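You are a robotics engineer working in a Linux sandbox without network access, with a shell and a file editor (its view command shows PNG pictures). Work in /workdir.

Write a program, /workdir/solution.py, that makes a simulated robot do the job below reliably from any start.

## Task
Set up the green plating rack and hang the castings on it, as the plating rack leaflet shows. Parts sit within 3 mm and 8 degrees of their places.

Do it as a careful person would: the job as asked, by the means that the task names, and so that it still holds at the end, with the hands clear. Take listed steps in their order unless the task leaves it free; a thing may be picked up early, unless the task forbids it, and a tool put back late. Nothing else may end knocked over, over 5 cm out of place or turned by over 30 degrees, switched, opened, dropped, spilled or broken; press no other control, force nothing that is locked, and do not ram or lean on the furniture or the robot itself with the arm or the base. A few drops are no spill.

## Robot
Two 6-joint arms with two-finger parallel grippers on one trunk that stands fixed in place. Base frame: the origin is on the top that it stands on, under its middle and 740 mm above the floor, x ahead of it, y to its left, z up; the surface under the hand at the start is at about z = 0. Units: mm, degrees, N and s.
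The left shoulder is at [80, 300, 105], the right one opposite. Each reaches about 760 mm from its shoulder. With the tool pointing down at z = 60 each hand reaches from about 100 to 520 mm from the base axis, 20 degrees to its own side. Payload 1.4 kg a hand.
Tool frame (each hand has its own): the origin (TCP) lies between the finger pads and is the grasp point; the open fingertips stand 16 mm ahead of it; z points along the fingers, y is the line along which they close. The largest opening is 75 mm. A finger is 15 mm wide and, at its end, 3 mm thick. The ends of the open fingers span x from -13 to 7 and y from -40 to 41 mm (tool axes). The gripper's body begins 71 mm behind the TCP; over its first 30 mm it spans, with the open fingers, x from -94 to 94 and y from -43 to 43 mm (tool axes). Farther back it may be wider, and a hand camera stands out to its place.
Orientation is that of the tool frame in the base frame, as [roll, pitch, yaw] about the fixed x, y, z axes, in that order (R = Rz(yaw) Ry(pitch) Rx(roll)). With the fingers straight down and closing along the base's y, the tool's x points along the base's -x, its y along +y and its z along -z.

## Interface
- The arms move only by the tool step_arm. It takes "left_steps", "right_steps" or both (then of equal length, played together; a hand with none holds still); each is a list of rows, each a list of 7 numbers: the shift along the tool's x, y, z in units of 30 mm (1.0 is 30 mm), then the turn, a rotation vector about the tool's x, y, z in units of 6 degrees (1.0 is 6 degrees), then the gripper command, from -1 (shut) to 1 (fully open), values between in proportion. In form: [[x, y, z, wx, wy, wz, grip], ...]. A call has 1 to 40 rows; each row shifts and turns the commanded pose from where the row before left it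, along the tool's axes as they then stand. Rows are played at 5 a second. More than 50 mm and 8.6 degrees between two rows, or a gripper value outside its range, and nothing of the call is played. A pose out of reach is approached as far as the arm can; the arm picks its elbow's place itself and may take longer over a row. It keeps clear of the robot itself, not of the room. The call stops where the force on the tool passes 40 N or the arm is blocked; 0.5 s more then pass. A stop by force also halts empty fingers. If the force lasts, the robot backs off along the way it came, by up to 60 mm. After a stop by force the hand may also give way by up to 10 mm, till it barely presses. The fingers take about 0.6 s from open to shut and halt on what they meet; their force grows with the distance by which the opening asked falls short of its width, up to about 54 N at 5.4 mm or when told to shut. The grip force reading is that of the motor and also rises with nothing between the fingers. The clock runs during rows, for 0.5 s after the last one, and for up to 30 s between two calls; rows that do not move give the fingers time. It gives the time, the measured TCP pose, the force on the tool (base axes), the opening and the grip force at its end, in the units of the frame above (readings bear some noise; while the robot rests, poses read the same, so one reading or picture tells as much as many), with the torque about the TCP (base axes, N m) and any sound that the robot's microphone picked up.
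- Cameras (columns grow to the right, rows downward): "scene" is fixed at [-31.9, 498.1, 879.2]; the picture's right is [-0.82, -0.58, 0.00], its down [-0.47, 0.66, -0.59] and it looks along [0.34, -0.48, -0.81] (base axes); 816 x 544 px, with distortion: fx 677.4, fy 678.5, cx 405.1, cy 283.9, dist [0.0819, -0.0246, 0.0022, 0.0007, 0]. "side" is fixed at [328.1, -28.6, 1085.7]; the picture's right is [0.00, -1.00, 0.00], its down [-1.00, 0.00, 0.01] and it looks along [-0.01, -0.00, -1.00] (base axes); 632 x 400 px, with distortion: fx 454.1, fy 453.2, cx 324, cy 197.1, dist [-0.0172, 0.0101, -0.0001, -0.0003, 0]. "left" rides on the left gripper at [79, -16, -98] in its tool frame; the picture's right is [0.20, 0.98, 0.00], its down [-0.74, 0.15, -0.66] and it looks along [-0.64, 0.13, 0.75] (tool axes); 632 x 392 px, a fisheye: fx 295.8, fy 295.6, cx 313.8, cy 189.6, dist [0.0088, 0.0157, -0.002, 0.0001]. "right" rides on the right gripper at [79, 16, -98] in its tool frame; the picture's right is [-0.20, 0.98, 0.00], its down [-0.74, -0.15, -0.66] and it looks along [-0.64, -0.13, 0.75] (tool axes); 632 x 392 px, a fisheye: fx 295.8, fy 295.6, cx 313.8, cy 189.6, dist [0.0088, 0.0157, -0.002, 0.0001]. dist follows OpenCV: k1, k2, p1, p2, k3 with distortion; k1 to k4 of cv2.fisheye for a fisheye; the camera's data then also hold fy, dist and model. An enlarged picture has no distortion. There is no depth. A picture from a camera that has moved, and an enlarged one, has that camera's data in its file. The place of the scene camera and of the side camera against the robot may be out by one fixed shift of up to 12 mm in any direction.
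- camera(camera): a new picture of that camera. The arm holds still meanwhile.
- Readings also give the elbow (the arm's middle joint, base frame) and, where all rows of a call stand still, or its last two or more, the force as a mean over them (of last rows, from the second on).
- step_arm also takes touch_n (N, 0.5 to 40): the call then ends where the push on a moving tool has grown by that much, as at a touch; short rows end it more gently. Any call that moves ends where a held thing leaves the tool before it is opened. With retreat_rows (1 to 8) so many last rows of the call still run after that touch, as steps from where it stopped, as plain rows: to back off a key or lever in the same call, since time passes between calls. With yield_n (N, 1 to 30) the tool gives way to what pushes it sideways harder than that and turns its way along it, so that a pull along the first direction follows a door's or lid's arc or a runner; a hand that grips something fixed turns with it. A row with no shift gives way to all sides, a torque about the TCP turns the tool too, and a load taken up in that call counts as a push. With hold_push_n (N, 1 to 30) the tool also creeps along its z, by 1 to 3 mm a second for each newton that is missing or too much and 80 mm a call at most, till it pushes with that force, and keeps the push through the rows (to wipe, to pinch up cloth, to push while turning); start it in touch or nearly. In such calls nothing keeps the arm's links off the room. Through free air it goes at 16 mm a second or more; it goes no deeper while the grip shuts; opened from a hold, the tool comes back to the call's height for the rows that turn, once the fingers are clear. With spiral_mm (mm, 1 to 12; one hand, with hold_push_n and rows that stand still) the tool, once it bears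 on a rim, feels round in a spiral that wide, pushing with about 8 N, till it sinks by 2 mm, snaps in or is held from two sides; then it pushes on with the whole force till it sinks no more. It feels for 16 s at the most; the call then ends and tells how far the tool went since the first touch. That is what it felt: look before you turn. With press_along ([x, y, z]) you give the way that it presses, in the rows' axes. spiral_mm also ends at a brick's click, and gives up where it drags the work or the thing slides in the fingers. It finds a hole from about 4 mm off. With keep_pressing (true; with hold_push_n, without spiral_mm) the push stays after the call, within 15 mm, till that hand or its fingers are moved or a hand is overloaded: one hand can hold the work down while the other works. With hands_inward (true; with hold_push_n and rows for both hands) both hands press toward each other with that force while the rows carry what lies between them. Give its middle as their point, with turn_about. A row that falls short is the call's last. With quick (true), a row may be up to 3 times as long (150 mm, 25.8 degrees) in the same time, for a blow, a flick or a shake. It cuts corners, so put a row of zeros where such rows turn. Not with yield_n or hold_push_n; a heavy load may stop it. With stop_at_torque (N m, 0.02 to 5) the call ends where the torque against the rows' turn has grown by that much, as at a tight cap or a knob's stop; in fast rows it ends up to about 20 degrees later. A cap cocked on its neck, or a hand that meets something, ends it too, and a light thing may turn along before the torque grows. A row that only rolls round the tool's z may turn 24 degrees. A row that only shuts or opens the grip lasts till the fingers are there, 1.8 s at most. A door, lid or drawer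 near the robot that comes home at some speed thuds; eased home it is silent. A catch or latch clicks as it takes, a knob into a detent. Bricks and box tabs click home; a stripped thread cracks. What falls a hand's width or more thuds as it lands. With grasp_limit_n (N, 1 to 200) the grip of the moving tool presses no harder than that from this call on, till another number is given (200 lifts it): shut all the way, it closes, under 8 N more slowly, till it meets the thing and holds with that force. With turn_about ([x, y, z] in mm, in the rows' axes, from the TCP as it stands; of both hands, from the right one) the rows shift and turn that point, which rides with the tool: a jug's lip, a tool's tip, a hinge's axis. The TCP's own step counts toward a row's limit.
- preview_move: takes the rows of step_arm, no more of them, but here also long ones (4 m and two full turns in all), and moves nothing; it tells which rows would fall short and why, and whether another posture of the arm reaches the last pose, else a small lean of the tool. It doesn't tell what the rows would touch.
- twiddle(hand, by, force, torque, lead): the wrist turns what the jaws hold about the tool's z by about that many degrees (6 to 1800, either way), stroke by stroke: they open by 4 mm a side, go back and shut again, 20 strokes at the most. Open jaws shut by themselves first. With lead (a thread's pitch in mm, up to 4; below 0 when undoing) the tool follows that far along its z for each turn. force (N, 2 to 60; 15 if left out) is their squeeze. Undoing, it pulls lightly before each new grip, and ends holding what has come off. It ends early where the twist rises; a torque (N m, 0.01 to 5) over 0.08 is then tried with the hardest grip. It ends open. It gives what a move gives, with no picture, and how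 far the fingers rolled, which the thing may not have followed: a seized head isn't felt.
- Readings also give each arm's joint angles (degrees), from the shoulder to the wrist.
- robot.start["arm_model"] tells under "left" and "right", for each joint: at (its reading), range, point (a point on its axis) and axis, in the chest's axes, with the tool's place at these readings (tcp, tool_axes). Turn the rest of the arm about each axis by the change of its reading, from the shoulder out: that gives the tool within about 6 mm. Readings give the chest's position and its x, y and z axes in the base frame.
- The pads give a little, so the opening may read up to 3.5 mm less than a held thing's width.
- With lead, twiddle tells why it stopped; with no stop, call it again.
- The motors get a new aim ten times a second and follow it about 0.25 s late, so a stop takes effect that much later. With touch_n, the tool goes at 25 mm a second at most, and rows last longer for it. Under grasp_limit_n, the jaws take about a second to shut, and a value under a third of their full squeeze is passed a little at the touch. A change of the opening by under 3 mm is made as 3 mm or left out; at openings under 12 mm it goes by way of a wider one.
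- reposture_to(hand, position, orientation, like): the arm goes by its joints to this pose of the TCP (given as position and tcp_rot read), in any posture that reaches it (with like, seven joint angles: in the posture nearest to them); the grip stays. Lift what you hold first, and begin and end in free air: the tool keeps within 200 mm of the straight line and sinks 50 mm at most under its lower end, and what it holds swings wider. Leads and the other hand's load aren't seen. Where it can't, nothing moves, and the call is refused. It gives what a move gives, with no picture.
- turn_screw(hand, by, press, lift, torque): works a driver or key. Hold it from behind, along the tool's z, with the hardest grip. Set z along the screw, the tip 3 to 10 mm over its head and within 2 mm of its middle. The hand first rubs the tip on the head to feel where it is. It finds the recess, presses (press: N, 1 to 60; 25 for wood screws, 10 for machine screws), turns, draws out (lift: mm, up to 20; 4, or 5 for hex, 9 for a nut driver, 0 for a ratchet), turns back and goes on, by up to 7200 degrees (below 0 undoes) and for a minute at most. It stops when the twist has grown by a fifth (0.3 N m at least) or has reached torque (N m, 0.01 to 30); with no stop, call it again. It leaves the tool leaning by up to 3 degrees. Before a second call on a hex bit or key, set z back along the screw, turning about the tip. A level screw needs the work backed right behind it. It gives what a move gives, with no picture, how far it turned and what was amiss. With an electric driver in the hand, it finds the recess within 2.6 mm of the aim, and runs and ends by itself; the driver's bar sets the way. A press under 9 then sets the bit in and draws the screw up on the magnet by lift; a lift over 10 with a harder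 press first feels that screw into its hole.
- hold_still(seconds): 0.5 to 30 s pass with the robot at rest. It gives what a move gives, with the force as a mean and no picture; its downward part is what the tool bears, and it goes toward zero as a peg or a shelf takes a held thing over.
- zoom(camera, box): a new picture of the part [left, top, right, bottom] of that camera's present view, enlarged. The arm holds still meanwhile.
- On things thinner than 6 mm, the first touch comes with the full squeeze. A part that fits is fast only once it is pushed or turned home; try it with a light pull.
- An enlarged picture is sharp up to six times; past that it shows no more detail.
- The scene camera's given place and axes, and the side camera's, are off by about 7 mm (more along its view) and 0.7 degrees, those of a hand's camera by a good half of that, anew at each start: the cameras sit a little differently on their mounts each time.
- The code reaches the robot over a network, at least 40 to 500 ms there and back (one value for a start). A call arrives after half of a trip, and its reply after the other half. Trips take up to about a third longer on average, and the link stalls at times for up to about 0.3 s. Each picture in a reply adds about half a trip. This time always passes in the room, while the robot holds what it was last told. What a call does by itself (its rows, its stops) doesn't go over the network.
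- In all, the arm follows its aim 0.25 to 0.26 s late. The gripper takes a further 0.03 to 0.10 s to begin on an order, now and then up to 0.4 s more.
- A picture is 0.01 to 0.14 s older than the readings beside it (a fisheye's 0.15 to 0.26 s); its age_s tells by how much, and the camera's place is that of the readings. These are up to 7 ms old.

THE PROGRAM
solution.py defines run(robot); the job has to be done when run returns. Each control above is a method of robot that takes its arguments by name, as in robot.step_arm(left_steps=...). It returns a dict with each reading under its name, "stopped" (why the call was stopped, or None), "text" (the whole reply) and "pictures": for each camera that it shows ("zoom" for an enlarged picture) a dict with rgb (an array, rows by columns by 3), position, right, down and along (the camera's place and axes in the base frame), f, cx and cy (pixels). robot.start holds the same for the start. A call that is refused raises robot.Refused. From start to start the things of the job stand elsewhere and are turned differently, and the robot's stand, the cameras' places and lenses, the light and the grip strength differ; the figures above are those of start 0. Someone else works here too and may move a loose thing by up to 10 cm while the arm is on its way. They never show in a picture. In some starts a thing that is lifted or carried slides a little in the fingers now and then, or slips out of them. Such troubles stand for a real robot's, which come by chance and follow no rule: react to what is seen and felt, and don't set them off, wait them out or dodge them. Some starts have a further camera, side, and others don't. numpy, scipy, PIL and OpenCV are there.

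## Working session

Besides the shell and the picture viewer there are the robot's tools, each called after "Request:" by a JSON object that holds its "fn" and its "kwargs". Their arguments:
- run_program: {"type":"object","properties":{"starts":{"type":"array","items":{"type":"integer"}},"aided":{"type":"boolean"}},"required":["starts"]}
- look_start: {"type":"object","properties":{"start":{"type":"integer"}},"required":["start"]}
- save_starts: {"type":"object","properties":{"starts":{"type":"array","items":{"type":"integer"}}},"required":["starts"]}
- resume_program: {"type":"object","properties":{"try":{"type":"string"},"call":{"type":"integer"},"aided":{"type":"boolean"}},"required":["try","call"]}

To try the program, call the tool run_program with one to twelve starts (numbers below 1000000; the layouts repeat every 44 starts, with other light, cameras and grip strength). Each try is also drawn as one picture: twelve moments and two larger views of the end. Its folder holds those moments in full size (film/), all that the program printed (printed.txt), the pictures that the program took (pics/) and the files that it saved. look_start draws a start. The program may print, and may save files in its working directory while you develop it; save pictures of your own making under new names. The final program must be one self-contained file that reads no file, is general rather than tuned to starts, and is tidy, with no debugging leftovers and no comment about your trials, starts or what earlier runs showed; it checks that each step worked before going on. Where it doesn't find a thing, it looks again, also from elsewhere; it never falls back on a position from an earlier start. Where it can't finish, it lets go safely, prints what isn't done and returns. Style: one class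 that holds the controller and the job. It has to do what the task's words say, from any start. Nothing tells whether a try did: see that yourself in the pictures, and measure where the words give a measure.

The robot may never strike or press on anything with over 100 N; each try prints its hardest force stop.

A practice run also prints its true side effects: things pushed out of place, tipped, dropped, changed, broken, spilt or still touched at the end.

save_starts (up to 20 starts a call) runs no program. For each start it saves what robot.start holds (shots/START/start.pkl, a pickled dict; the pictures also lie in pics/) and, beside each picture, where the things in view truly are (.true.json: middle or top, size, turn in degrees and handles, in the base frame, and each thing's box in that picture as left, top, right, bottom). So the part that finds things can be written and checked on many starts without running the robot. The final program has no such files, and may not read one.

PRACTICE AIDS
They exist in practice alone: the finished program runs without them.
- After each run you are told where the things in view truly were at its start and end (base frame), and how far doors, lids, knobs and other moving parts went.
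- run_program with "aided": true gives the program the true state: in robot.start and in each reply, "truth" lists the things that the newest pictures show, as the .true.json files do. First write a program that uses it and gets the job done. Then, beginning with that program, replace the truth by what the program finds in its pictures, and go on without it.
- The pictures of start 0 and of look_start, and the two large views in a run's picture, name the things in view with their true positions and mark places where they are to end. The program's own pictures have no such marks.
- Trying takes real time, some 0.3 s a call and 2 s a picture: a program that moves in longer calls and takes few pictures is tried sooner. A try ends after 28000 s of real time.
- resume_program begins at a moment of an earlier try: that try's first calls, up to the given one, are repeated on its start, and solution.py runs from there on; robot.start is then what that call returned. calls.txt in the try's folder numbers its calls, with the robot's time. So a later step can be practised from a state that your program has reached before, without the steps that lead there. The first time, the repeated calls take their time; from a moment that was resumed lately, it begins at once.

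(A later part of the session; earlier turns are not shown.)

Request:
{"fn": "run_program", "kwargs": {"starts": [552,553,554,555,556,557,558,559,560,561,562,563]}}

```text
start 552: the program ran to its end; ended at 1530 s after 614 calls; force stops 0; side effects: none; picture: runs/066_start552/film.png
truly, at the start (base frame, mm): plating rack frame middle [390.0, 4.0, 108.0], turned -93.0 degrees; pronged bar middle [410.0, 172.0, 9.0], turned 2.0 degrees; pronged bar middle [350.0, 220.0, 9.0], turned 0.0 degrees; pronged bar middle [495.0, 292.0, 9.0], turned -166.0 degrees; cast ring middle [237.0, -324.0, 12.0], turned -1.0 degrees; cast ring middle [193.0, -170.0, 12.0], turned 120.0 degrees; cast ring middle [382.0, -408.0, 12.0], turned -93.0 degrees; cast ring middle [334.0, -410.0, 12.0], turned 120.0 degrees; cast medium hoop middle [327.0, -224.0, 20.0], turned -105.0 degrees; cast medium hoop middle [366.0, -235.0, 20.0], turned -105.0 degrees; cast medium hoop middle [404.0, -246.0, 20.0], turned -105.0 degrees; cast medium hoop middle [443.0, -256.0, 20.0], turned -105.0 degrees; cast large hoop middle [342.0, -170.0, 23.0], turned -105.0 degrees; cast large hoop middle [380.0, -181.0, 23.0], turned -105.0 degrees; cast large hoop middle [419.0, -192.0, 23.0], turned -105.0 degrees; cast large hoop middle [458.0, -202.0, 23.0], turned -105.0 degrees
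truly, at the end (base frame, mm): plating rack frame middle [390.0, 4.0, 108.0], turned -93.0 degrees; pronged bar middle [364.0, 5.0, 121.0], turned -93.0 degrees; pronged bar middle [319.0, 8.0, 71.0], turned -93.0 degrees; pronged bar middle [409.0, 2.0, 171.0], turned -93.0 degrees; cast ring middle [408.0, 28.0, 155.0], turned 87.0 degrees; cast ring middle [404.0, -76.0, 155.0], turned -95.0 degrees; cast ring middle [412.0, 80.0, 155.0], turned -93.0 degrees; cast ring middle [406.0, -23.0, 155.0], turned 87.0 degrees; cast medium hoop middle [365.0, 83.0, 101.0], turned -93.0 degrees; cast medium hoop middle [363.0, 31.0, 101.0], turned -93.0 degrees; cast medium hoop middle [361.0, -21.0, 101.0], turned -94.0 degrees; cast medium hoop middle [358.0, -73.0, 101.0], turned -93.0 degrees; cast large hoop middle [316.0, -17.0, 48.0], turned -100.0 degrees; cast large hoop middle [313.0, -69.0, 48.0], turned -94.0 degrees; cast large hoop middle [321.0, 86.0, 49.0], turned -92.0 degrees; cast large hoop middle [318.0, 34.0, 48.0], turned -92.0 degrees

start 553: the program ran to its end; ended at 1621 s after 689 calls; force stops 0; side effects: none; picture: runs/066_start553/film.png
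truly, at the start (base frame, mm): plating rack frame middle [340.0, 90.0, 108.0], turned -90.0 degrees; pronged bar middle [279.0, 262.0, 9.0], turned -1.0 degrees; pronged bar middle [268.0, 318.0, 9.0], turned -2.0 degrees; pronged bar middle [227.0, 400.0, 9.0], turned -16.0 degrees; cast ring middle [419.0, -131.0, 12.0], turned 46.0 degrees; cast ring middle [93.0, -54.0, 12.0], turned 47.0 degrees; cast ring middle [414.0, -193.0, 12.0], turned 178.0 degrees; cast ring middle [351.0, -261.0, 12.0], turned 157.0 degrees; cast medium hoop middle [217.0, -143.0, 20.0], turned -85.0 degrees; cast medium hoop middle [257.0, -139.0, 20.0], turned -85.0 degrees; cast medium hoop middle [296.0, -136.0, 20.0], turned -85.0 degrees; cast medium hoop middle [336.0, -133.0, 20.0], turned -85.0 degrees; cast large hoop middle [212.0, -87.0, 23.0], turned -85.0 degrees; cast large hoop middle [252.0, -84.0, 23.0], turned -85.0 degrees; cast large hoop middle [292.0, -80.0, 23.0], turned -85.0 degrees; cast large hoop middle [332.0, -77.0, 23.0], turned -85.0 degrees
truly, at the end (base frame, mm): plating rack frame middle [340.0, 90.0, 108.0], turned -90.0 degrees; pronged bar middle [269.0, 91.0, 71.0], turned -90.0 degrees; pronged bar middle [359.0, 91.0, 171.0], turned -90.0 degrees; pronged bar middle [314.0, 91.0, 121.0], turned -90.0 degrees; cast ring middle [357.0, 13.0, 155.0], turned -88.0 degrees; cast ring middle [358.0, 169.0, 155.0], turned -88.0 degrees; cast ring middle [356.0, 65.0, 155.0], turned 88.0 degrees; cast ring middle [356.0, 117.0, 155.0], turned 90.0 degrees; cast medium hoop middle [312.0, 13.0, 101.0], turned -91.0 degrees; cast medium hoop middle [312.0, 65.0, 101.0], turned -91.0 degrees; cast medium hoop middle [312.0, 169.0, 101.0], turned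 -89.0 degrees; cast medium hoop middle [311.0, 117.0, 101.0], turned -90.0 degrees; cast large hoop middle [267.0, 168.0, 48.0], turned -89.0 degrees; cast large hoop middle [267.0, 12.0, 48.0], turned -93.0 degrees; cast large hoop middle [266.0, 117.0, 48.0], turned -91.0 degrees; cast large hoop middle [266.0, 65.0, 48.0], turned -91.0 degrees

start 554: the program ran to its end; ended at 1349 s after 647 calls; force stops 0; side effects: none; picture: runs/066_start554/film.png
truly, at the start (base frame, mm): plating rack frame middle [387.0, 33.0, 108.0], turned -85.0 degrees; pronged bar middle [333.0, 203.0, 9.0], turned 3.0 degrees; pronged bar middle [352.0, 259.0, 9.0], turned 3.0 degrees; pronged bar middle [241.0, 356.0, 9.0], turned -10.0 degrees; cast ring middle [237.0, -336.0, 12.0], turned 43.0 degrees; cast ring middle [131.0, -155.0, 12.0], turned 53.0 degrees; cast ring middle [458.0, -152.0, 12.0], turned 135.0 degrees; cast ring middle [189.0, -234.0, 12.0], turned -36.0 degrees; cast medium hoop middle [257.0, -222.0, 20.0], turned -94.0 degrees; cast medium hoop middle [297.0, -225.0, 20.0], turned -94.0 degrees; cast medium hoop middle [337.0, -227.0, 20.0], turned -94.0 degrees; cast medium hoop middle [377.0, -230.0, 20.0], turned -94.0 degrees; cast large hoop middle [261.0, -166.0, 23.0], turned -94.0 degrees; cast large hoop middle [301.0, -169.0, 23.0], turned -94.0 degrees; cast large hoop middle [341.0, -172.0, 23.0], turned -94.0 degrees; cast large hoop middle [381.0, -174.0, 23.0], turned -94.0 degrees
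truly, at the end (base frame, mm): plating rack frame middle [387.0, 33.0, 108.0], turned -85.0 degrees; pronged bar middle [361.0, 31.0, 121.0], turned -85.0 degrees; pronged bar middle [316.0, 28.0, 71.0], turned -85.0 degrees; pronged bar middle [406.0, 35.0, 171.0], turned -85.0 degrees; cast ring middle [402.0, 61.0, 155.0], turned 95.0 degrees; cast ring middle [406.0, 9.0, 155.0], turned -86.0 degrees; cast ring middle [411.0, -42.0, 155.0], turned 94.0 degrees; cast ring middle [396.0, 113.0, 155.0], turned 94.0 degrees; cast medium hoop middle [366.0, -47.0, 101.0], turned 86.0 degrees; cast medium hoop middle [358.0, 57.0, 101.0], turned -85.0 degrees; cast medium hoop middle [353.0, 108.0, 101.0], turned -86.0 degrees; cast medium hoop middle [362.0, 5.0, 101.0], turned -86.0 degrees; cast large hoop middle [308.0, 105.0, 48.0], turned -84.0 degrees; cast large hoop middle [322.0, -50.0, 48.0], turned -86.0 degrees; cast large hoop middle [312.0, 53.0, 48.0], turned -85.0 degrees; cast large hoop middle [317.0, 1.0, 48.0], turned -85.0 degrees
the left arm stopped: stopped in row 12 (left hand): the held thing left the tool; the commanded pose is now the measured one

start 555: the program ran to its end; ended at 1796 s after 1142 calls; force stops 0; side effects: none; picture: runs/066_start555/film.png
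truly, at the start (base frame, mm): plating rack frame middle [404.0, 41.0, 108.0], turned 92.0 degrees; pronged bar middle [300.0, 217.0, 9.0], turned 2.0 degrees; pronged bar middle [303.0, 276.0, 9.0], turned -1.0 degrees; pronged bar middle [432.0, 355.0, 9.0], turned 2.0 degrees; cast ring middle [236.0, -54.0, 12.0], turned 134.0 degrees; cast ring middle [473.0, -137.0, 12.0], turned -180.0 degrees; cast ring middle [440.0, -305.0, 12.0], turned 119.0 degrees; cast ring middle [265.0, -95.0, 12.0], turned 122.0 degrees; cast medium hoop middle [300.0, -206.0, 20.0], turned -90.0 degrees; cast medium hoop middle [340.0, -206.0, 20.0], turned -90.0 degrees; cast medium hoop middle [380.0, -205.0, 20.0], turned -90.0 degrees; cast medium hoop middle [420.0, -205.0, 20.0], turned -90.0 degrees; cast large hoop middle [300.0, -150.0, 23.0], turned -90.0 degrees; cast large hoop middle [340.0, -150.0, 23.0], turned -90.0 degrees; cast large hoop middle [380.0, -149.0, 23.0], turned -90.0 degrees; cast large hoop middle [420.0, -149.0, 23.0], turned -90.0 degrees
truly, at the end (base frame, mm): plating rack frame middle [405.0, 40.0, 108.0], turned 93.0 degrees; pronged bar middle [431.0, 41.0, 121.0], turned 93.0 degrees; pronged bar middle [386.0, 39.0, 171.0], turned 93.0 degrees; pronged bar middle [476.0, 43.0, 71.0], turned 93.0 degrees; cast ring middle [236.0, -54.0, 12.0], turned 134.0 degrees; cast ring middle [473.0, -137.0, 12.0], turned -180.0 degrees; cast ring middle [440.0, -305.0, 12.0], turned 119.0 degrees; cast ring middle [265.0, -95.0, 12.0], turned 122.0 degrees; cast medium hoop middle [300.0, -206.0, 20.0], turned -90.0 degrees; cast medium hoop middle [340.0, -206.0, 20.0], turned -90.0 degrees; cast medium hoop middle [380.0, -205.0, 20.0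], turned -90.0 degrees; cast medium hoop middle [420.0, -205.0, 20.0], turned -90.0 degrees; cast large hoop middle [300.0, -150.0, 23.0], turned -90.0 degrees; cast large hoop middle [340.0, -150.0, 23.0], turned -90.0 degrees; cast large hoop middle [380.0, -149.0, 23.0], turned -90.0 degrees; cast large hoop middle [420.0, -149.0, 23.0], turned -90.0 degrees
the bar does not go into its seat
the bar does not go into its seat
no ring can be taken
no ring can be taken
no ring can be taken
no ring can be taken
no ring can be taken
no ring can be taken
no ring can be taken
no ring can be taken
no ring can be taken
no ring can be taken
no ring can be taken
no ring can be taken
no medium hoop can be taken
no medium hoop can be taken
no medium hoop can be taken
no medium hoop can be taken
no medium hoop can be taken
no medium hoop can be taken
no medium hoop can be taken
no medium hoop can be taken
no medium hoop can be taken
no medium hoop can be taken
no medium hoop can be taken
no medium hoop can be taken
no large hoop can be taken
no large hoop can be taken
no large hoop can be taken
no large hoop can be taken
no large hoop can be taken
no large hoop can be taken
no large hoop can be taken
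no large hoop can be taken
no large hoop can be taken
no large hoop can be taken
no large hoop can be taken
no large hoop can be taken
the right arm stopped: stopped in row 14 (right hand): the held thing left the tool; the commanded pose is now the measured one
not done: a ring is missing from the rack
not done: a ring is missing from the rack
not done: a ring is missing from the rack
not done: a ring is missing from the rack
not done: a medium hoop is missing from the rack
not done: a medium hoop is missing from the rack
not done: a medium hoop is missing from the rack
not done: a medium hoop is missing from the rack
not done: a large hoop is missing from the rack
not done: a large hoop is missing from the rack
not done: a large hoop is missing from the rack
not done: a large hoop is missing from the rack

start 556: the program ran to its end; ended at 1414 s after 656 calls; force stops 0; side effects: none; picture: runs/066_start556/film.png
truly, at the start (base frame, mm): plating rack frame middle [395.0, 90.0, 108.0], turned -88.0 degrees; pronged bar middle [383.0, 268.0, 9.0], turned -4.0 degrees; pronged bar middle [399.0, 338.0, 9.0], turned 7.0 degrees; pronged bar middle [292.0, 428.0, 9.0], turned 0.0 degrees; cast ring middle [472.0, -81.0, 12.0], turned -27.0 degrees; cast ring middle [191.0, -112.0, 12.0], turned -178.0 degrees; cast ring middle [418.0, -269.0, 12.0], turned -174.0 degrees; cast ring middle [405.0, -314.0, 12.0], turned -66.0 degrees; cast medium hoop middle [294.0, -145.0, 20.0], turned -87.0 degrees; cast medium hoop middle [334.0, -143.0, 20.0], turned -87.0 degrees; cast medium hoop middle [374.0, -141.0, 20.0], turned -87.0 degrees; cast medium hoop middle [414.0, -139.0, 20.0], turned -87.0 degrees; cast large hoop middle [291.0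, -89.0, 23.0], turned -87.0 degrees; cast large hoop middle [331.0, -87.0, 23.0], turned -87.0 degrees; cast large hoop middle [371.0, -85.0, 23.0], turned -87.0 degrees; cast large hoop middle [411.0, -83.0, 23.0], turned -87.0 degrees
truly, at the end (base frame, mm): plating rack frame middle [395.0, 90.0, 108.0], turned -88.0 degrees; pronged bar middle [324.0, 88.0, 71.0], turned -88.0 degrees; pronged bar middle [369.0, 90.0, 121.0], turned -88.0 degrees; pronged bar middle [414.0, 92.0, 171.0], turned -88.0 degrees; cast ring middle [413.0, 66.0, 155.0], turned -87.0 degrees; cast ring middle [409.0, 170.0, 155.0], turned -87.0 degrees; cast ring middle [415.0, 14.0, 155.0], turned -88.0 degrees; cast ring middle [411.0, 118.0, 155.0], turned -87.0 degrees; cast medium hoop middle [363.0, 168.0, 101.0], turned -86.0 degrees; cast medium hoop middle [365.0, 116.0, 101.0], turned -88.0 degrees; cast medium hoop middle [368.0, 64.0, 101.0], turned -88.0 degrees; cast medium hoop middle [371.0, 12.0, 102.0], turned -87.0 degrees; cast large hoop middle [320.0, 166.0, 49.0], turned -86.0 degrees; cast large hoop middle [325.0, 11.0, 48.0], turned -89.0 degrees; cast large hoop middle [321.0, 114.0, 48.0], turned -91.0 degrees; cast large hoop middle [324.0, 62.0, 48.0], turned 95.0 degrees

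start 557: the program ran to its end; ended at 1347 s after 605 calls; force stops 0; side effects: none; picture: runs/066_start557/film.png
truly, at the start (base frame, mm): plating rack frame middle [380.0, 52.0, 108.0], turned -94.0 degrees; pronged bar middle [350.0, 214.0, 9.0], turned 0.0 degrees; pronged bar middle [370.0, 268.0, 9.0], turned 1.0 degrees; pronged bar middle [488.0, 337.0, 9.0], turned -7.0 degrees; cast ring middle [194.0, -52.0, 12.0], turned -7.0 degrees; cast ring middle [349.0, -379.0, 12.0], turned -9.0 degrees; cast ring middle [237.0, -178.0, 12.0], turned 70.0 degrees; cast ring middle [460.0, -352.0, 12.0], turned 106.0 degrees; cast medium hoop middle [316.0, -202.0, 20.0], turned -79.0 degrees; cast medium hoop middle [355.0, -195.0, 20.0], turned -79.0 degrees; cast medium hoop middle [395.0, -187.0, 20.0], turned -79.0 degrees; cast medium hoop middle [434.0, -180.0, 20.0], turned -79.0 degrees; cast large hoop middle [306.0, -147.0, 23.0], turned -79.0 degrees; cast large hoop middle [345.0, -140.0, 23.0], turned -79.0 degrees; cast large hoop middle [384.0, -132.0, 23.0], turned -79.0 degrees; cast large hoop middle [424.0, -125.0, 23.0], turned -79.0 degrees
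truly, at the end (base frame, mm): plating rack frame middle [380.0, 52.0, 108.0], turned -94.0 degrees; pronged bar middle [308.0, 58.0, 71.0], turned -94.0 degrees; pronged bar middle [353.0, 55.0, 121.0], turned -94.0 degrees; pronged bar middle [398.0, 51.0, 171.0], turned -94.0 degrees; cast ring middle [402.0, 129.0, 155.0], turned 86.0 degrees; cast ring middle [394.0, 25.0, 155.0], turned 85.0 degrees; cast ring middle [399.0, 77.0, 155.0], turned 86.0 degrees; cast ring middle [390.0, -27.0, 155.0], turned 85.0 degrees; cast medium hoop middle [357.0, 133.0, 101.0], turned -95.0 degrees; cast medium hoop middle [352.0, 81.0, 101.0], turned -95.0 degrees; cast medium hoop middle [350.0, 29.0, 101.0], turned -94.0 degrees; cast medium hoop middle [345.0, -23.0, 101.0], turned -94.0 degrees; cast large hoop middle [312.0, 136.0, 48.0], turned -93.0 degrees; cast large hoop middle [301.0, -20.0, 49.0], turned -95.0 degrees; cast large hoop middle [309.0, 84.0, 49.0], turned -94.0 degrees; cast large hoop middle [305.0, 32.0, 48.0], turned -94.0 degrees

start 558: the program ran to its end; ended at 1416 s after 675 calls; force stops 0; side effects: none; picture: runs/066_start558/film.png
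truly, at the start (base frame, mm): plating rack frame middle [368.0, 86.0, 108.0], turned -86.0 degrees; pronged bar middle [347.0, 258.0, 9.0], turned 2.0 degrees; pronged bar middle [333.0, 305.0, 9.0], turned 0.0 degrees; pronged bar middle [279.0, 392.0, 9.0], turned 14.0 degrees; cast ring middle [212.0, -28.0, 12.0], turned 4.0 degrees; cast ring middle [462.0, -141.0, 12.0], turned -40.0 degrees; cast ring middle [461.0, -209.0, 12.0], turned -132.0 degrees; cast ring middle [180.0, -194.0, 12.0], turned -111.0 degrees; cast medium hoop middle [282.0, -163.0, 20.0], turned -90.0 degrees; cast medium hoop middle [322.0, -163.0, 20.0], turned -90.0 degrees; cast medium hoop middle [362.0, -163.0, 20.0], turned -90.0 degrees; cast medium hoop middle [402.0, -162.0, 20.0], turned -90.0 degrees; cast large hoop middle [282.0, -107.0, 23.0], turned -90.0 degrees; cast large hoop middle [322.0, -107.0, 23.0], turned -90.0 degrees; cast large hoop middle [362.0, -107.0, 23.0], turned -90.0 degrees; cast large hoop middle [402.0, -106.0, 23.0], turned -90.0 degrees
truly, at the end (base frame, mm): plating rack frame middle [368.0, 86.0, 108.0], turned -86.0 degrees; pronged bar middle [387.0, 89.0, 171.0], turned -86.0 degrees; pronged bar middle [297.0, 82.0, 71.0], turned -86.0 degrees; pronged bar middle [342.0, 85.0, 121.0], turned -86.0 degrees; cast ring middle [379.0, 166.0, 155.0], turned 94.0 degrees; cast ring middle [383.0, 114.0, 155.0], turned -85.0 degrees; cast ring middle [391.0, 11.0, 155.0], turned -90.0 degrees; cast ring middle [387.0, 62.0, 155.0], turned -85.0 degrees; cast medium hoop middle [346.0, 7.0, 101.0], turned -86.0 degrees; cast medium hoop middle [334.0, 163.0, 101.0], turned -86.0 degrees; cast medium hoop middle [339.0, 111.0, 101.0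], turned -86.0 degrees; cast medium hoop middle [342.0, 59.0, 101.0], turned -86.0 degrees; cast large hoop middle [287.0, 159.0, 48.0], turned -84.0 degrees; cast large hoop middle [301.0, 4.0, 48.0], turned -88.0 degrees; cast large hoop middle [294.0, 108.0, 48.0], turned -86.0 degrees; cast large hoop middle [298.0, 55.0, 48.0], turned -86.0 degrees
the bar is not where it was

start 559: the program ran to its end; ended at 1569 s after 696 calls; force stops 0; side effects: none; picture: runs/066_start559/film.png
truly, at the start (base frame, mm): plating rack frame middle [371.0, 40.0, 108.0], turned -90.0 degrees; pronged bar middle [440.0, 208.0, 9.0], turned 6.0 degrees; pronged bar middle [293.0, 296.0, 9.0], turned 3.0 degrees; pronged bar middle [332.0, 357.0, 9.0], turned 175.0 degrees; cast ring middle [247.0, -192.0, 12.0], turned -7.0 degrees; cast ring middle [243.0, -315.0, 12.0], turned 118.0 degrees; cast ring middle [367.0, -352.0, 12.0], turned -155.0 degrees; cast ring middle [164.0, -56.0, 12.0], turned 146.0 degrees; cast medium hoop middle [323.0, -186.0, 20.0], turned -94.0 degrees; cast medium hoop middle [363.0, -189.0, 20.0], turned -94.0 degrees; cast medium hoop middle [403.0, -192.0, 20.0], turned -94.0 degrees; cast medium hoop middle [443.0, -195.0, 20.0], turned -94.0 degrees; cast large hoop middle [328.0, -130.0, 23.0], turned -94.0 degrees; cast large hoop middle [368.0, -133.0, 23.0], turned -94.0 degrees; cast large hoop middle [407.0, -136.0, 23.0], turned -94.0 degrees; cast large hoop middle [447.0, -139.0, 23.0], turned -94.0 degrees
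truly, at the end (base frame, mm): plating rack frame middle [371.0, 40.0, 108.0], turned -90.0 degrees; pronged bar middle [300.0, 40.0, 71.0], turned -90.0 degrees; pronged bar middle [345.0, 41.0, 121.0], turned -90.0 degrees; pronged bar middle [390.0, 41.0, 171.0], turned -90.0 degrees; cast ring middle [387.0, 67.0, 155.0], turned -90.0 degrees; cast ring middle [388.0, -37.0, 155.0], turned -90.0 degrees; cast ring middle [388.0, 15.0, 155.0], turned -89.0 degrees; cast ring middle [389.0, 119.0, 155.0], turned -89.0 degrees; cast medium hoop middle [342.0, 119.0, 101.0], turned -89.0 degrees; cast medium hoop middle [344.0, 67.0, 101.0], turned -90.0 degrees; cast medium hoop middle [343.0, 15.0, 101.0], turned -90.0 degrees; cast medium hoop middle [344.0, -37.0, 102.0], turned -89.0 degrees; cast large hoop middle [298.0, -37.0, 48.0], turned -96.0 degrees; cast large hoop middle [298.0, 67.0, 49.0], turned 92.0 degrees; cast large hoop middle [298.0, 15.0, 48.0], turned -90.0 degrees; cast large hoop middle [299.0, 118.0, 48.0], turned -88.0 degrees

start 560: the program ran to its end; ended at 1331 s after 608 calls; force stops 0; side effects: none; picture: runs/066_start560/film.png
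truly, at the start (base frame, mm): plating rack frame middle [331.0, 93.0, 108.0], turned -96.0 degrees; pronged bar middle [330.0, 268.0, 9.0], turned 1.0 degrees; pronged bar middle [392.0, 317.0, 9.0], turned 2.0 degrees; pronged bar middle [399.0, 415.0, 9.0], turned -177.0 degrees; cast ring middle [166.0, -96.0, 12.0], turned -176.0 degrees; cast ring middle [265.0, -263.0, 12.0], turned 82.0 degrees; cast ring middle [418.0, -120.0, 12.0], turned 34.0 degrees; cast ring middle [116.0, 10.0, 12.0], turned 38.0 degrees; cast medium hoop middle [240.0, -147.0, 20.0], turned -90.0 degrees; cast medium hoop middle [280.0, -147.0, 20.0], turned -90.0 degrees; cast medium hoop middle [320.0, -147.0, 20.0], turned -90.0 degrees; cast medium hoop middle [360.0, -147.0, 20.0], turned -90.0 degrees; cast large hoop middle [240.0, -91.0, 23.0], turned -90.0 degrees; cast large hoop middle [280.0, -91.0, 23.0], turned -90.0 degrees; cast large hoop middle [320.0, -91.0, 23.0], turned -90.0 degrees; cast large hoop middle [360.0, -91.0, 23.0], turned -90.0 degrees
truly, at the end (base frame, mm): plating rack frame middle [331.0, 93.0, 108.0], turned -96.0 degrees; pronged bar middle [305.0, 97.0, 121.0], turned -96.0 degrees; pronged bar middle [260.0, 102.0, 71.0], turned -96.0 degrees; pronged bar middle [349.0, 92.0, 171.0], turned -96.0 degrees; cast ring middle [356.0, 170.0, 155.0], turned -96.0 degrees; cast ring middle [345.0, 66.0, 155.0], turned -96.0 degrees; cast ring middle [339.0, 15.0, 155.0], turned -94.0 degrees; cast ring middle [350.0, 118.0, 155.0], turned -96.0 degrees; cast medium hoop middle [295.0, 19.0, 102.0], turned 83.0 degrees; cast medium hoop middle [306.0, 123.0, 101.0], turned -96.0 degrees; cast medium hoop middle [312.0, 175.0, 101.0],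 turned -97.0 degrees; cast medium hoop middle [299.0, 71.0, 101.0], turned -97.0 degrees; cast large hoop middle [267.0, 179.0, 48.0], turned -94.0 degrees; cast large hoop middle [251.0, 24.0, 49.0], turned -98.0 degrees; cast large hoop middle [259.0, 128.0, 48.0], turned -96.0 degrees; cast large hoop middle [256.0, 76.0, 48.0], turned -96.0 degrees

start 561: the program ran to its end; ended at 1665 s after 717 calls; force stops 0; side effects: none; picture: runs/066_start561/film.png
truly, at the start (base frame, mm): plating rack frame middle [325.0, 102.0, 108.0], turned -89.0 degrees; pronged bar middle [303.0, 259.0, 9.0], turned 0.0 degrees; pronged bar middle [282.0, 325.0, 9.0], turned -3.0 degrees; pronged bar middle [275.0, 389.0, 9.0], turned -6.0 degrees; cast ring middle [204.0, -32.0, 12.0], turned -44.0 degrees; cast ring middle [418.0, -97.0, 12.0], turned 65.0 degrees; cast ring middle [88.0, 14.0, 12.0], turned 72.0 degrees; cast ring middle [403.0, -257.0, 12.0], turned -113.0 degrees; cast medium hoop middle [240.0, -147.0, 20.0], turned -90.0 degrees; cast medium hoop middle [280.0, -147.0, 20.0], turned -90.0 degrees; cast medium hoop middle [320.0, -147.0, 20.0], turned -90.0 degrees; cast medium hoop middle [360.0, -147.0, 20.0], turned -90.0 degrees; cast large hoop middle [240.0, -91.0, 23.0], turned -90.0 degrees; cast large hoop middle [280.0, -91.0, 23.0], turned -90.0 degrees; cast large hoop middle [320.0, -91.0, 23.0], turned -90.0 degrees; cast large hoop middle [360.0, -91.0, 23.0], turned -90.0 degrees
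truly, at the end (base frame, mm): plating rack frame middle [325.0, 102.0, 108.0], turned -89.0 degrees; pronged bar middle [344.0, 103.0, 171.0], turned -89.0 degrees; pronged bar middle [299.0, 103.0, 121.0], turned -89.0 degrees; pronged bar middle [254.0, 102.0, 71.0], turned -89.0 degrees; cast ring middle [342.0, 130.0, 155.0], turned -88.0 degrees; cast ring middle [343.0, 25.0, 155.0], turned -91.0 degrees; cast ring middle [343.0, 182.0, 155.0], turned -87.0 degrees; cast ring middle [342.0, 77.0, 155.0], turned -85.0 degrees; cast medium hoop middle [298.0, 25.0, 101.0], turned -91.0 degrees; cast medium hoop middle [296.0, 181.0, 101.0], turned -90.0 degrees; cast medium hoop middle [297.0, 129.0, 101.0], turned -89.0 degrees; cast medium hoop middle [296.0, 77.0, 101.0], turned -90.0 degrees; cast large hoop middle [249.0, 180.0, 48.0], turned -88.0 degrees; cast large hoop middle [254.0, 24.0, 48.0], turned -91.0 degrees; cast large hoop middle [251.0, 128.0, 48.0], turned -89.0 degrees; cast large hoop middle [252.0, 76.0, 48.0], turned -89.0 degrees
the fingers missed the hook
the fingers missed the hook

start 562: the program ran to its end; ended at 1653 s after 680 calls; force stops 0; side effects: none; picture: runs/066_start562/film.png
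truly, at the start (base frame, mm): plating rack frame middle [395.0, 35.0, 108.0], turned -94.0 degrees; pronged bar middle [382.0, 207.0, 9.0], turned 2.0 degrees; pronged bar middle [358.0, 260.0, 9.0], turned -1.0 degrees; pronged bar middle [294.0, 314.0, 9.0], turned 177.0 degrees; cast ring middle [169.0, 56.0, 12.0], turned 56.0 degrees; cast ring middle [406.0, -305.0, 12.0], turned 13.0 degrees; cast ring middle [170.0, -327.0, 12.0], turned 58.0 degrees; cast ring middle [209.0, -169.0, 12.0], turned -174.0 degrees; cast medium hoop middle [304.0, -192.0, 20.0], turned -93.0 degrees; cast medium hoop middle [344.0, -195.0, 20.0], turned -93.0 degrees; cast medium hoop middle [384.0, -197.0, 20.0], turned -93.0 degrees; cast medium hoop middle [424.0, -199.0, 20.0], turned -93.0 degrees; cast large hoop middle [307.0, -136.0, 23.0], turned -93.0 degrees; cast large hoop middle [347.0, -139.0, 23.0], turned -93.0 degrees; cast large hoop middle [387.0, -141.0, 23.0], turned -93.0 degrees; cast large hoop middle [427.0, -144.0, 23.0], turned -93.0 degrees
truly, at the end (base frame, mm): plating rack frame middle [395.0, 35.0, 108.0], turned -94.0 degrees; pronged bar middle [324.0, 41.0, 71.0], turned -94.0 degrees; pronged bar middle [369.0, 37.0, 121.0], turned -94.0 degrees; pronged bar middle [414.0, 33.0, 171.0], turned -94.0 degrees; cast ring middle [418.0, 111.0, 155.0], turned 87.0 degrees; cast ring middle [407.0, -45.0, 155.0], turned 85.0 degrees; cast ring middle [411.0, 7.0, 155.0], turned -95.0 degrees; cast ring middle [413.0, 59.0, 155.0], turned -94.0 degrees; cast medium hoop middle [370.0, 63.0, 101.0], turned -94.0 degrees; cast medium hoop middle [372.0, 115.0, 101.0], turned -93.0 degrees; cast medium hoop middle [365.0, 11.0, 101.0],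 turned -95.0 degrees; cast medium hoop middle [363.0, -41.0, 102.0], turned -95.0 degrees; cast large hoop middle [328.0, 118.0, 48.0], turned -92.0 degrees; cast large hoop middle [318.0, -37.0, 48.0], turned -95.0 degrees; cast large hoop middle [325.0, 67.0, 48.0], turned 88.0 degrees; cast large hoop middle [321.0, 14.0, 48.0], turned -93.0 degrees
the bar is not where it was

start 563: the program ran to its end; ended at 1932 s after 730 calls; force stops 0; side effects: none; picture: runs/066_start563/film.png
truly, at the start (base frame, mm): plating rack frame middle [344.0, 77.0, 108.0], turned -91.0 degrees; pronged bar middle [272.0, 243.0, 9.0], turned 0.0 degrees; pronged bar middle [286.0, 335.0, 9.0], turned 0.0 degrees; pronged bar middle [243.0, 380.0, 9.0], turned 0.0 degrees; cast ring middle [254.0, -302.0, 12.0], turned 42.0 degrees; cast ring middle [83.0, -78.0, 12.0], turned -173.0 degrees; cast ring middle [122.0, -175.0, 12.0], turned -152.0 degrees; cast ring middle [199.0, -268.0, 12.0], turned -1.0 degrees; cast medium hoop middle [240.0, -147.0, 20.0], turned -90.0 degrees; cast medium hoop middle [280.0, -147.0, 20.0], turned -90.0 degrees; cast medium hoop middle [320.0, -147.0, 20.0], turned -90.0 degrees; cast medium hoop middle [360.0, -147.0, 20.0], turned -90.0 degrees; cast large hoop middle [240.0, -91.0, 23.0], turned -90.0 degrees; cast large hoop middle [280.0, -91.0, 23.0], turned -90.0 degrees; cast large hoop middle [320.0, -91.0, 23.0], turned -90.0 degrees; cast large hoop middle [360.0, -91.0, 23.0], turned -90.0 degrees
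truly, at the end (base frame, mm): plating rack frame middle [344.0, 77.0, 108.0], turned -91.0 degrees; pronged bar middle [272.0, 80.0, 71.0], turned -91.0 degrees; pronged bar middle [317.0, 79.0, 121.0], turned -91.0 degrees; pronged bar middle [362.0, 77.0, 171.0], turned -91.0 degrees; cast ring middle [359.0, 51.0, 155.0], turned 89.0 degrees; cast ring middle [359.0, -1.0, 155.0], turned -89.0 degrees; cast ring middle [361.0, 103.0, 155.0], turned -91.0 degrees; cast ring middle [361.0, 155.0, 155.0], turned 89.0 degrees; cast medium hoop middle [314.0, 1.0, 101.0], turned -92.0 degrees; cast medium hoop middle [318.0, 157.0, 101.0], turned -91.0 degrees; cast medium hoop middle [314.0, 53.0, 101.0], turned -92.0 degrees; cast medium hoop middle [316.0, 105.0, 101.0], turned -91.0 degrees; cast large hoop middle [270.0, 157.0, 48.0], turned -89.0 degrees; cast large hoop middle [270.0, 2.0, 48.0], turned -93.0 degrees; cast large hoop middle [271.0, 106.0, 49.0], turned 90.0 degrees; cast large hoop middle [270.0, 54.0, 49.0], turned 90.0 degrees
the left arm stopped: a row fell short
the left arm stopped: a row fell short
the left arm stopped: stopped in row 10 (left hand): the held thing left the tool; the commanded pose is now the measured one
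```

```bash
cd /workdir && cmp solution.py old/final_066.py && echo same && python3 hk.py 66
```

```text
same
560 side 1.4mm yaw-1 s0.9 side 1.4mm yaw-1 s1.0
554 side 1.2mm yaw0 s0.8 side 0.4mm yaw-1 s0.9
557 scene 1.1mm yaw2 s0.8 scene 0.7mm yaw3 s0.7
556 side 1.1mm yaw4 s0.8 side 1.4mm yaw1 s0.8
558 side 1.4mm yaw1 s0.8 side 0.8mm yaw-3 s0.7
552 scene 1.8mm yaw-2 s0.8 scene 1.5mm yaw-1 s0.8
559 side 1.4mm yaw1 s0.8 side 1.3mm yaw-2 s0.7
553 side 1.2mm yaw5 s0.8 side 0.8mm yaw-1 s0.8
562 side 0.6mm yaw-1 s1.0 side 1.4mm yaw-2 s0.8
561 side 1.0mm yaw5 s0.8 side 1.2mm yaw1 s0.8
563 side 1.2mm yaw4 s0.8 side 1.2mm yaw0 s0.9
555 side 1.6mm yaw0 s0.9 side 0.6mm yaw-1 s0.8
```

View /workdir/m.png

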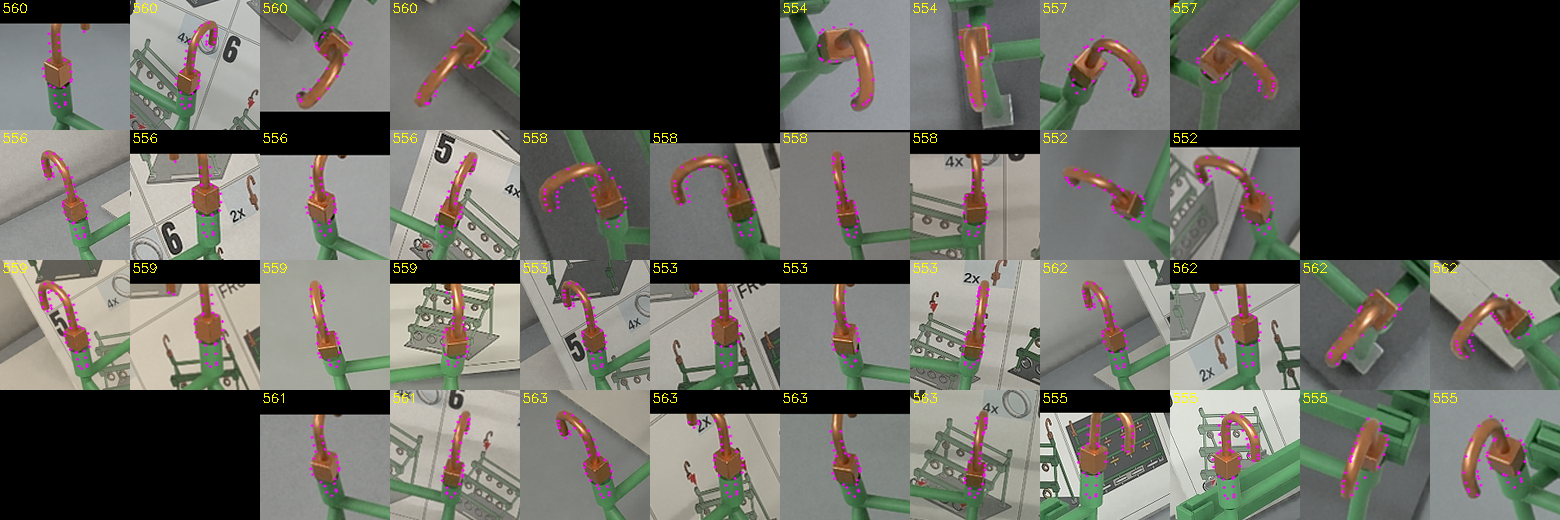

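```bash
cd /workdir && python3 ck.py 66.552 11 12 13 14 && cp m.png m1.png && python3 ck.py 66.554 7 8 9 10 && cp m.png m2.png && python3 ck.py 66.559 11 12 13 14 && cp m.png m3.png && python3 -c "
from PIL import Image
ims=[Image.open(f'/workdir/m{i}.png') for i in (1,2,3)]
print([i.size for i in ims])
W=max(i.width for i in ims);H=sum(i.height for i in ims)
o=Image.new('RGB',(W,H));y=0
for i in ims:o.paste(i,(0,y));y+=i.height
if W>1500:o=o.resize((1500,int(H*1500/W)))
o.save('/workdir/m.png')"
```

```text
scene 11 large hoop [311.  81.  59.] [ 1.4  0.4 -0.   0.  -5.6  0.8] 0.83
scene 12 large hoop [304. -75.  59.] [ 0.9  1.1 -0.1  0.  -6.3  2.6] 0.78
scene 13 large hoop [308.  29.  59.] [ 0.6 -0.  -0.   0.  -6.5  1.9] 0.79
scene 14 large hoop [306. -23.  59.] [ 1.1  0.7 -0.1 -0.  -5.8  0.2] 0.83
side 7 medium hoop [359. 109. 105.] [-1.6 -0.1  0.  -0.1  2.6  0.4] 0.55
side 8 medium hoop [364.  57. 105.] [-1.1 -0.3 -0.  -0.   4.1 -0.1] 0.49
side 9 medium hoop [368.   5. 105.] [-1.3 -0.3  0.  -0.2  4.2 -0. ] 0.44
side 10 medium hoop [373. -47. 105.] [-1.7 -0.4  0.  -0.1  3.1 -0.2] 0.68
side 11 large hoop [291. 111.  52.] [ 1.3  0.2  0.   0.2 -4.4  0.4] 0.87
side 12 large hoop [292. -45.  51.] [-0.4  1.1 -0.   0.1 -3.2  0.7] 0.91
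side 13 large hoop [292.  59.  52.] [ 0.9  0.6  0.   0.  -3.3  0.3] 0.82
side 14 large hoop [292.   7.  52.] [ 0.1  0.6 -0.   0.  -4.3  0.4] 0.79
scene 11 large hoop [294. 101.  42.] [ 1.3  0.2  0.   0.  -2.4 -0.8] 0.9
scene 12 large hoop [294. -55.  42.] [-0.4  0.8 -0.2  0.1 -2.6  0.1] 0.92
scene 13 large hoop [294.  49.  42.] [ 0.8  0.6 -0.1  0.2 -2.   0.5] 0.91
scene 14 large hoop [294.  -3.  42.] [ 0.   0.6 -0.1 -0.  -2.   0. ] 0.88
[(1200, 300), (1200, 300), (1200, 600)]
```

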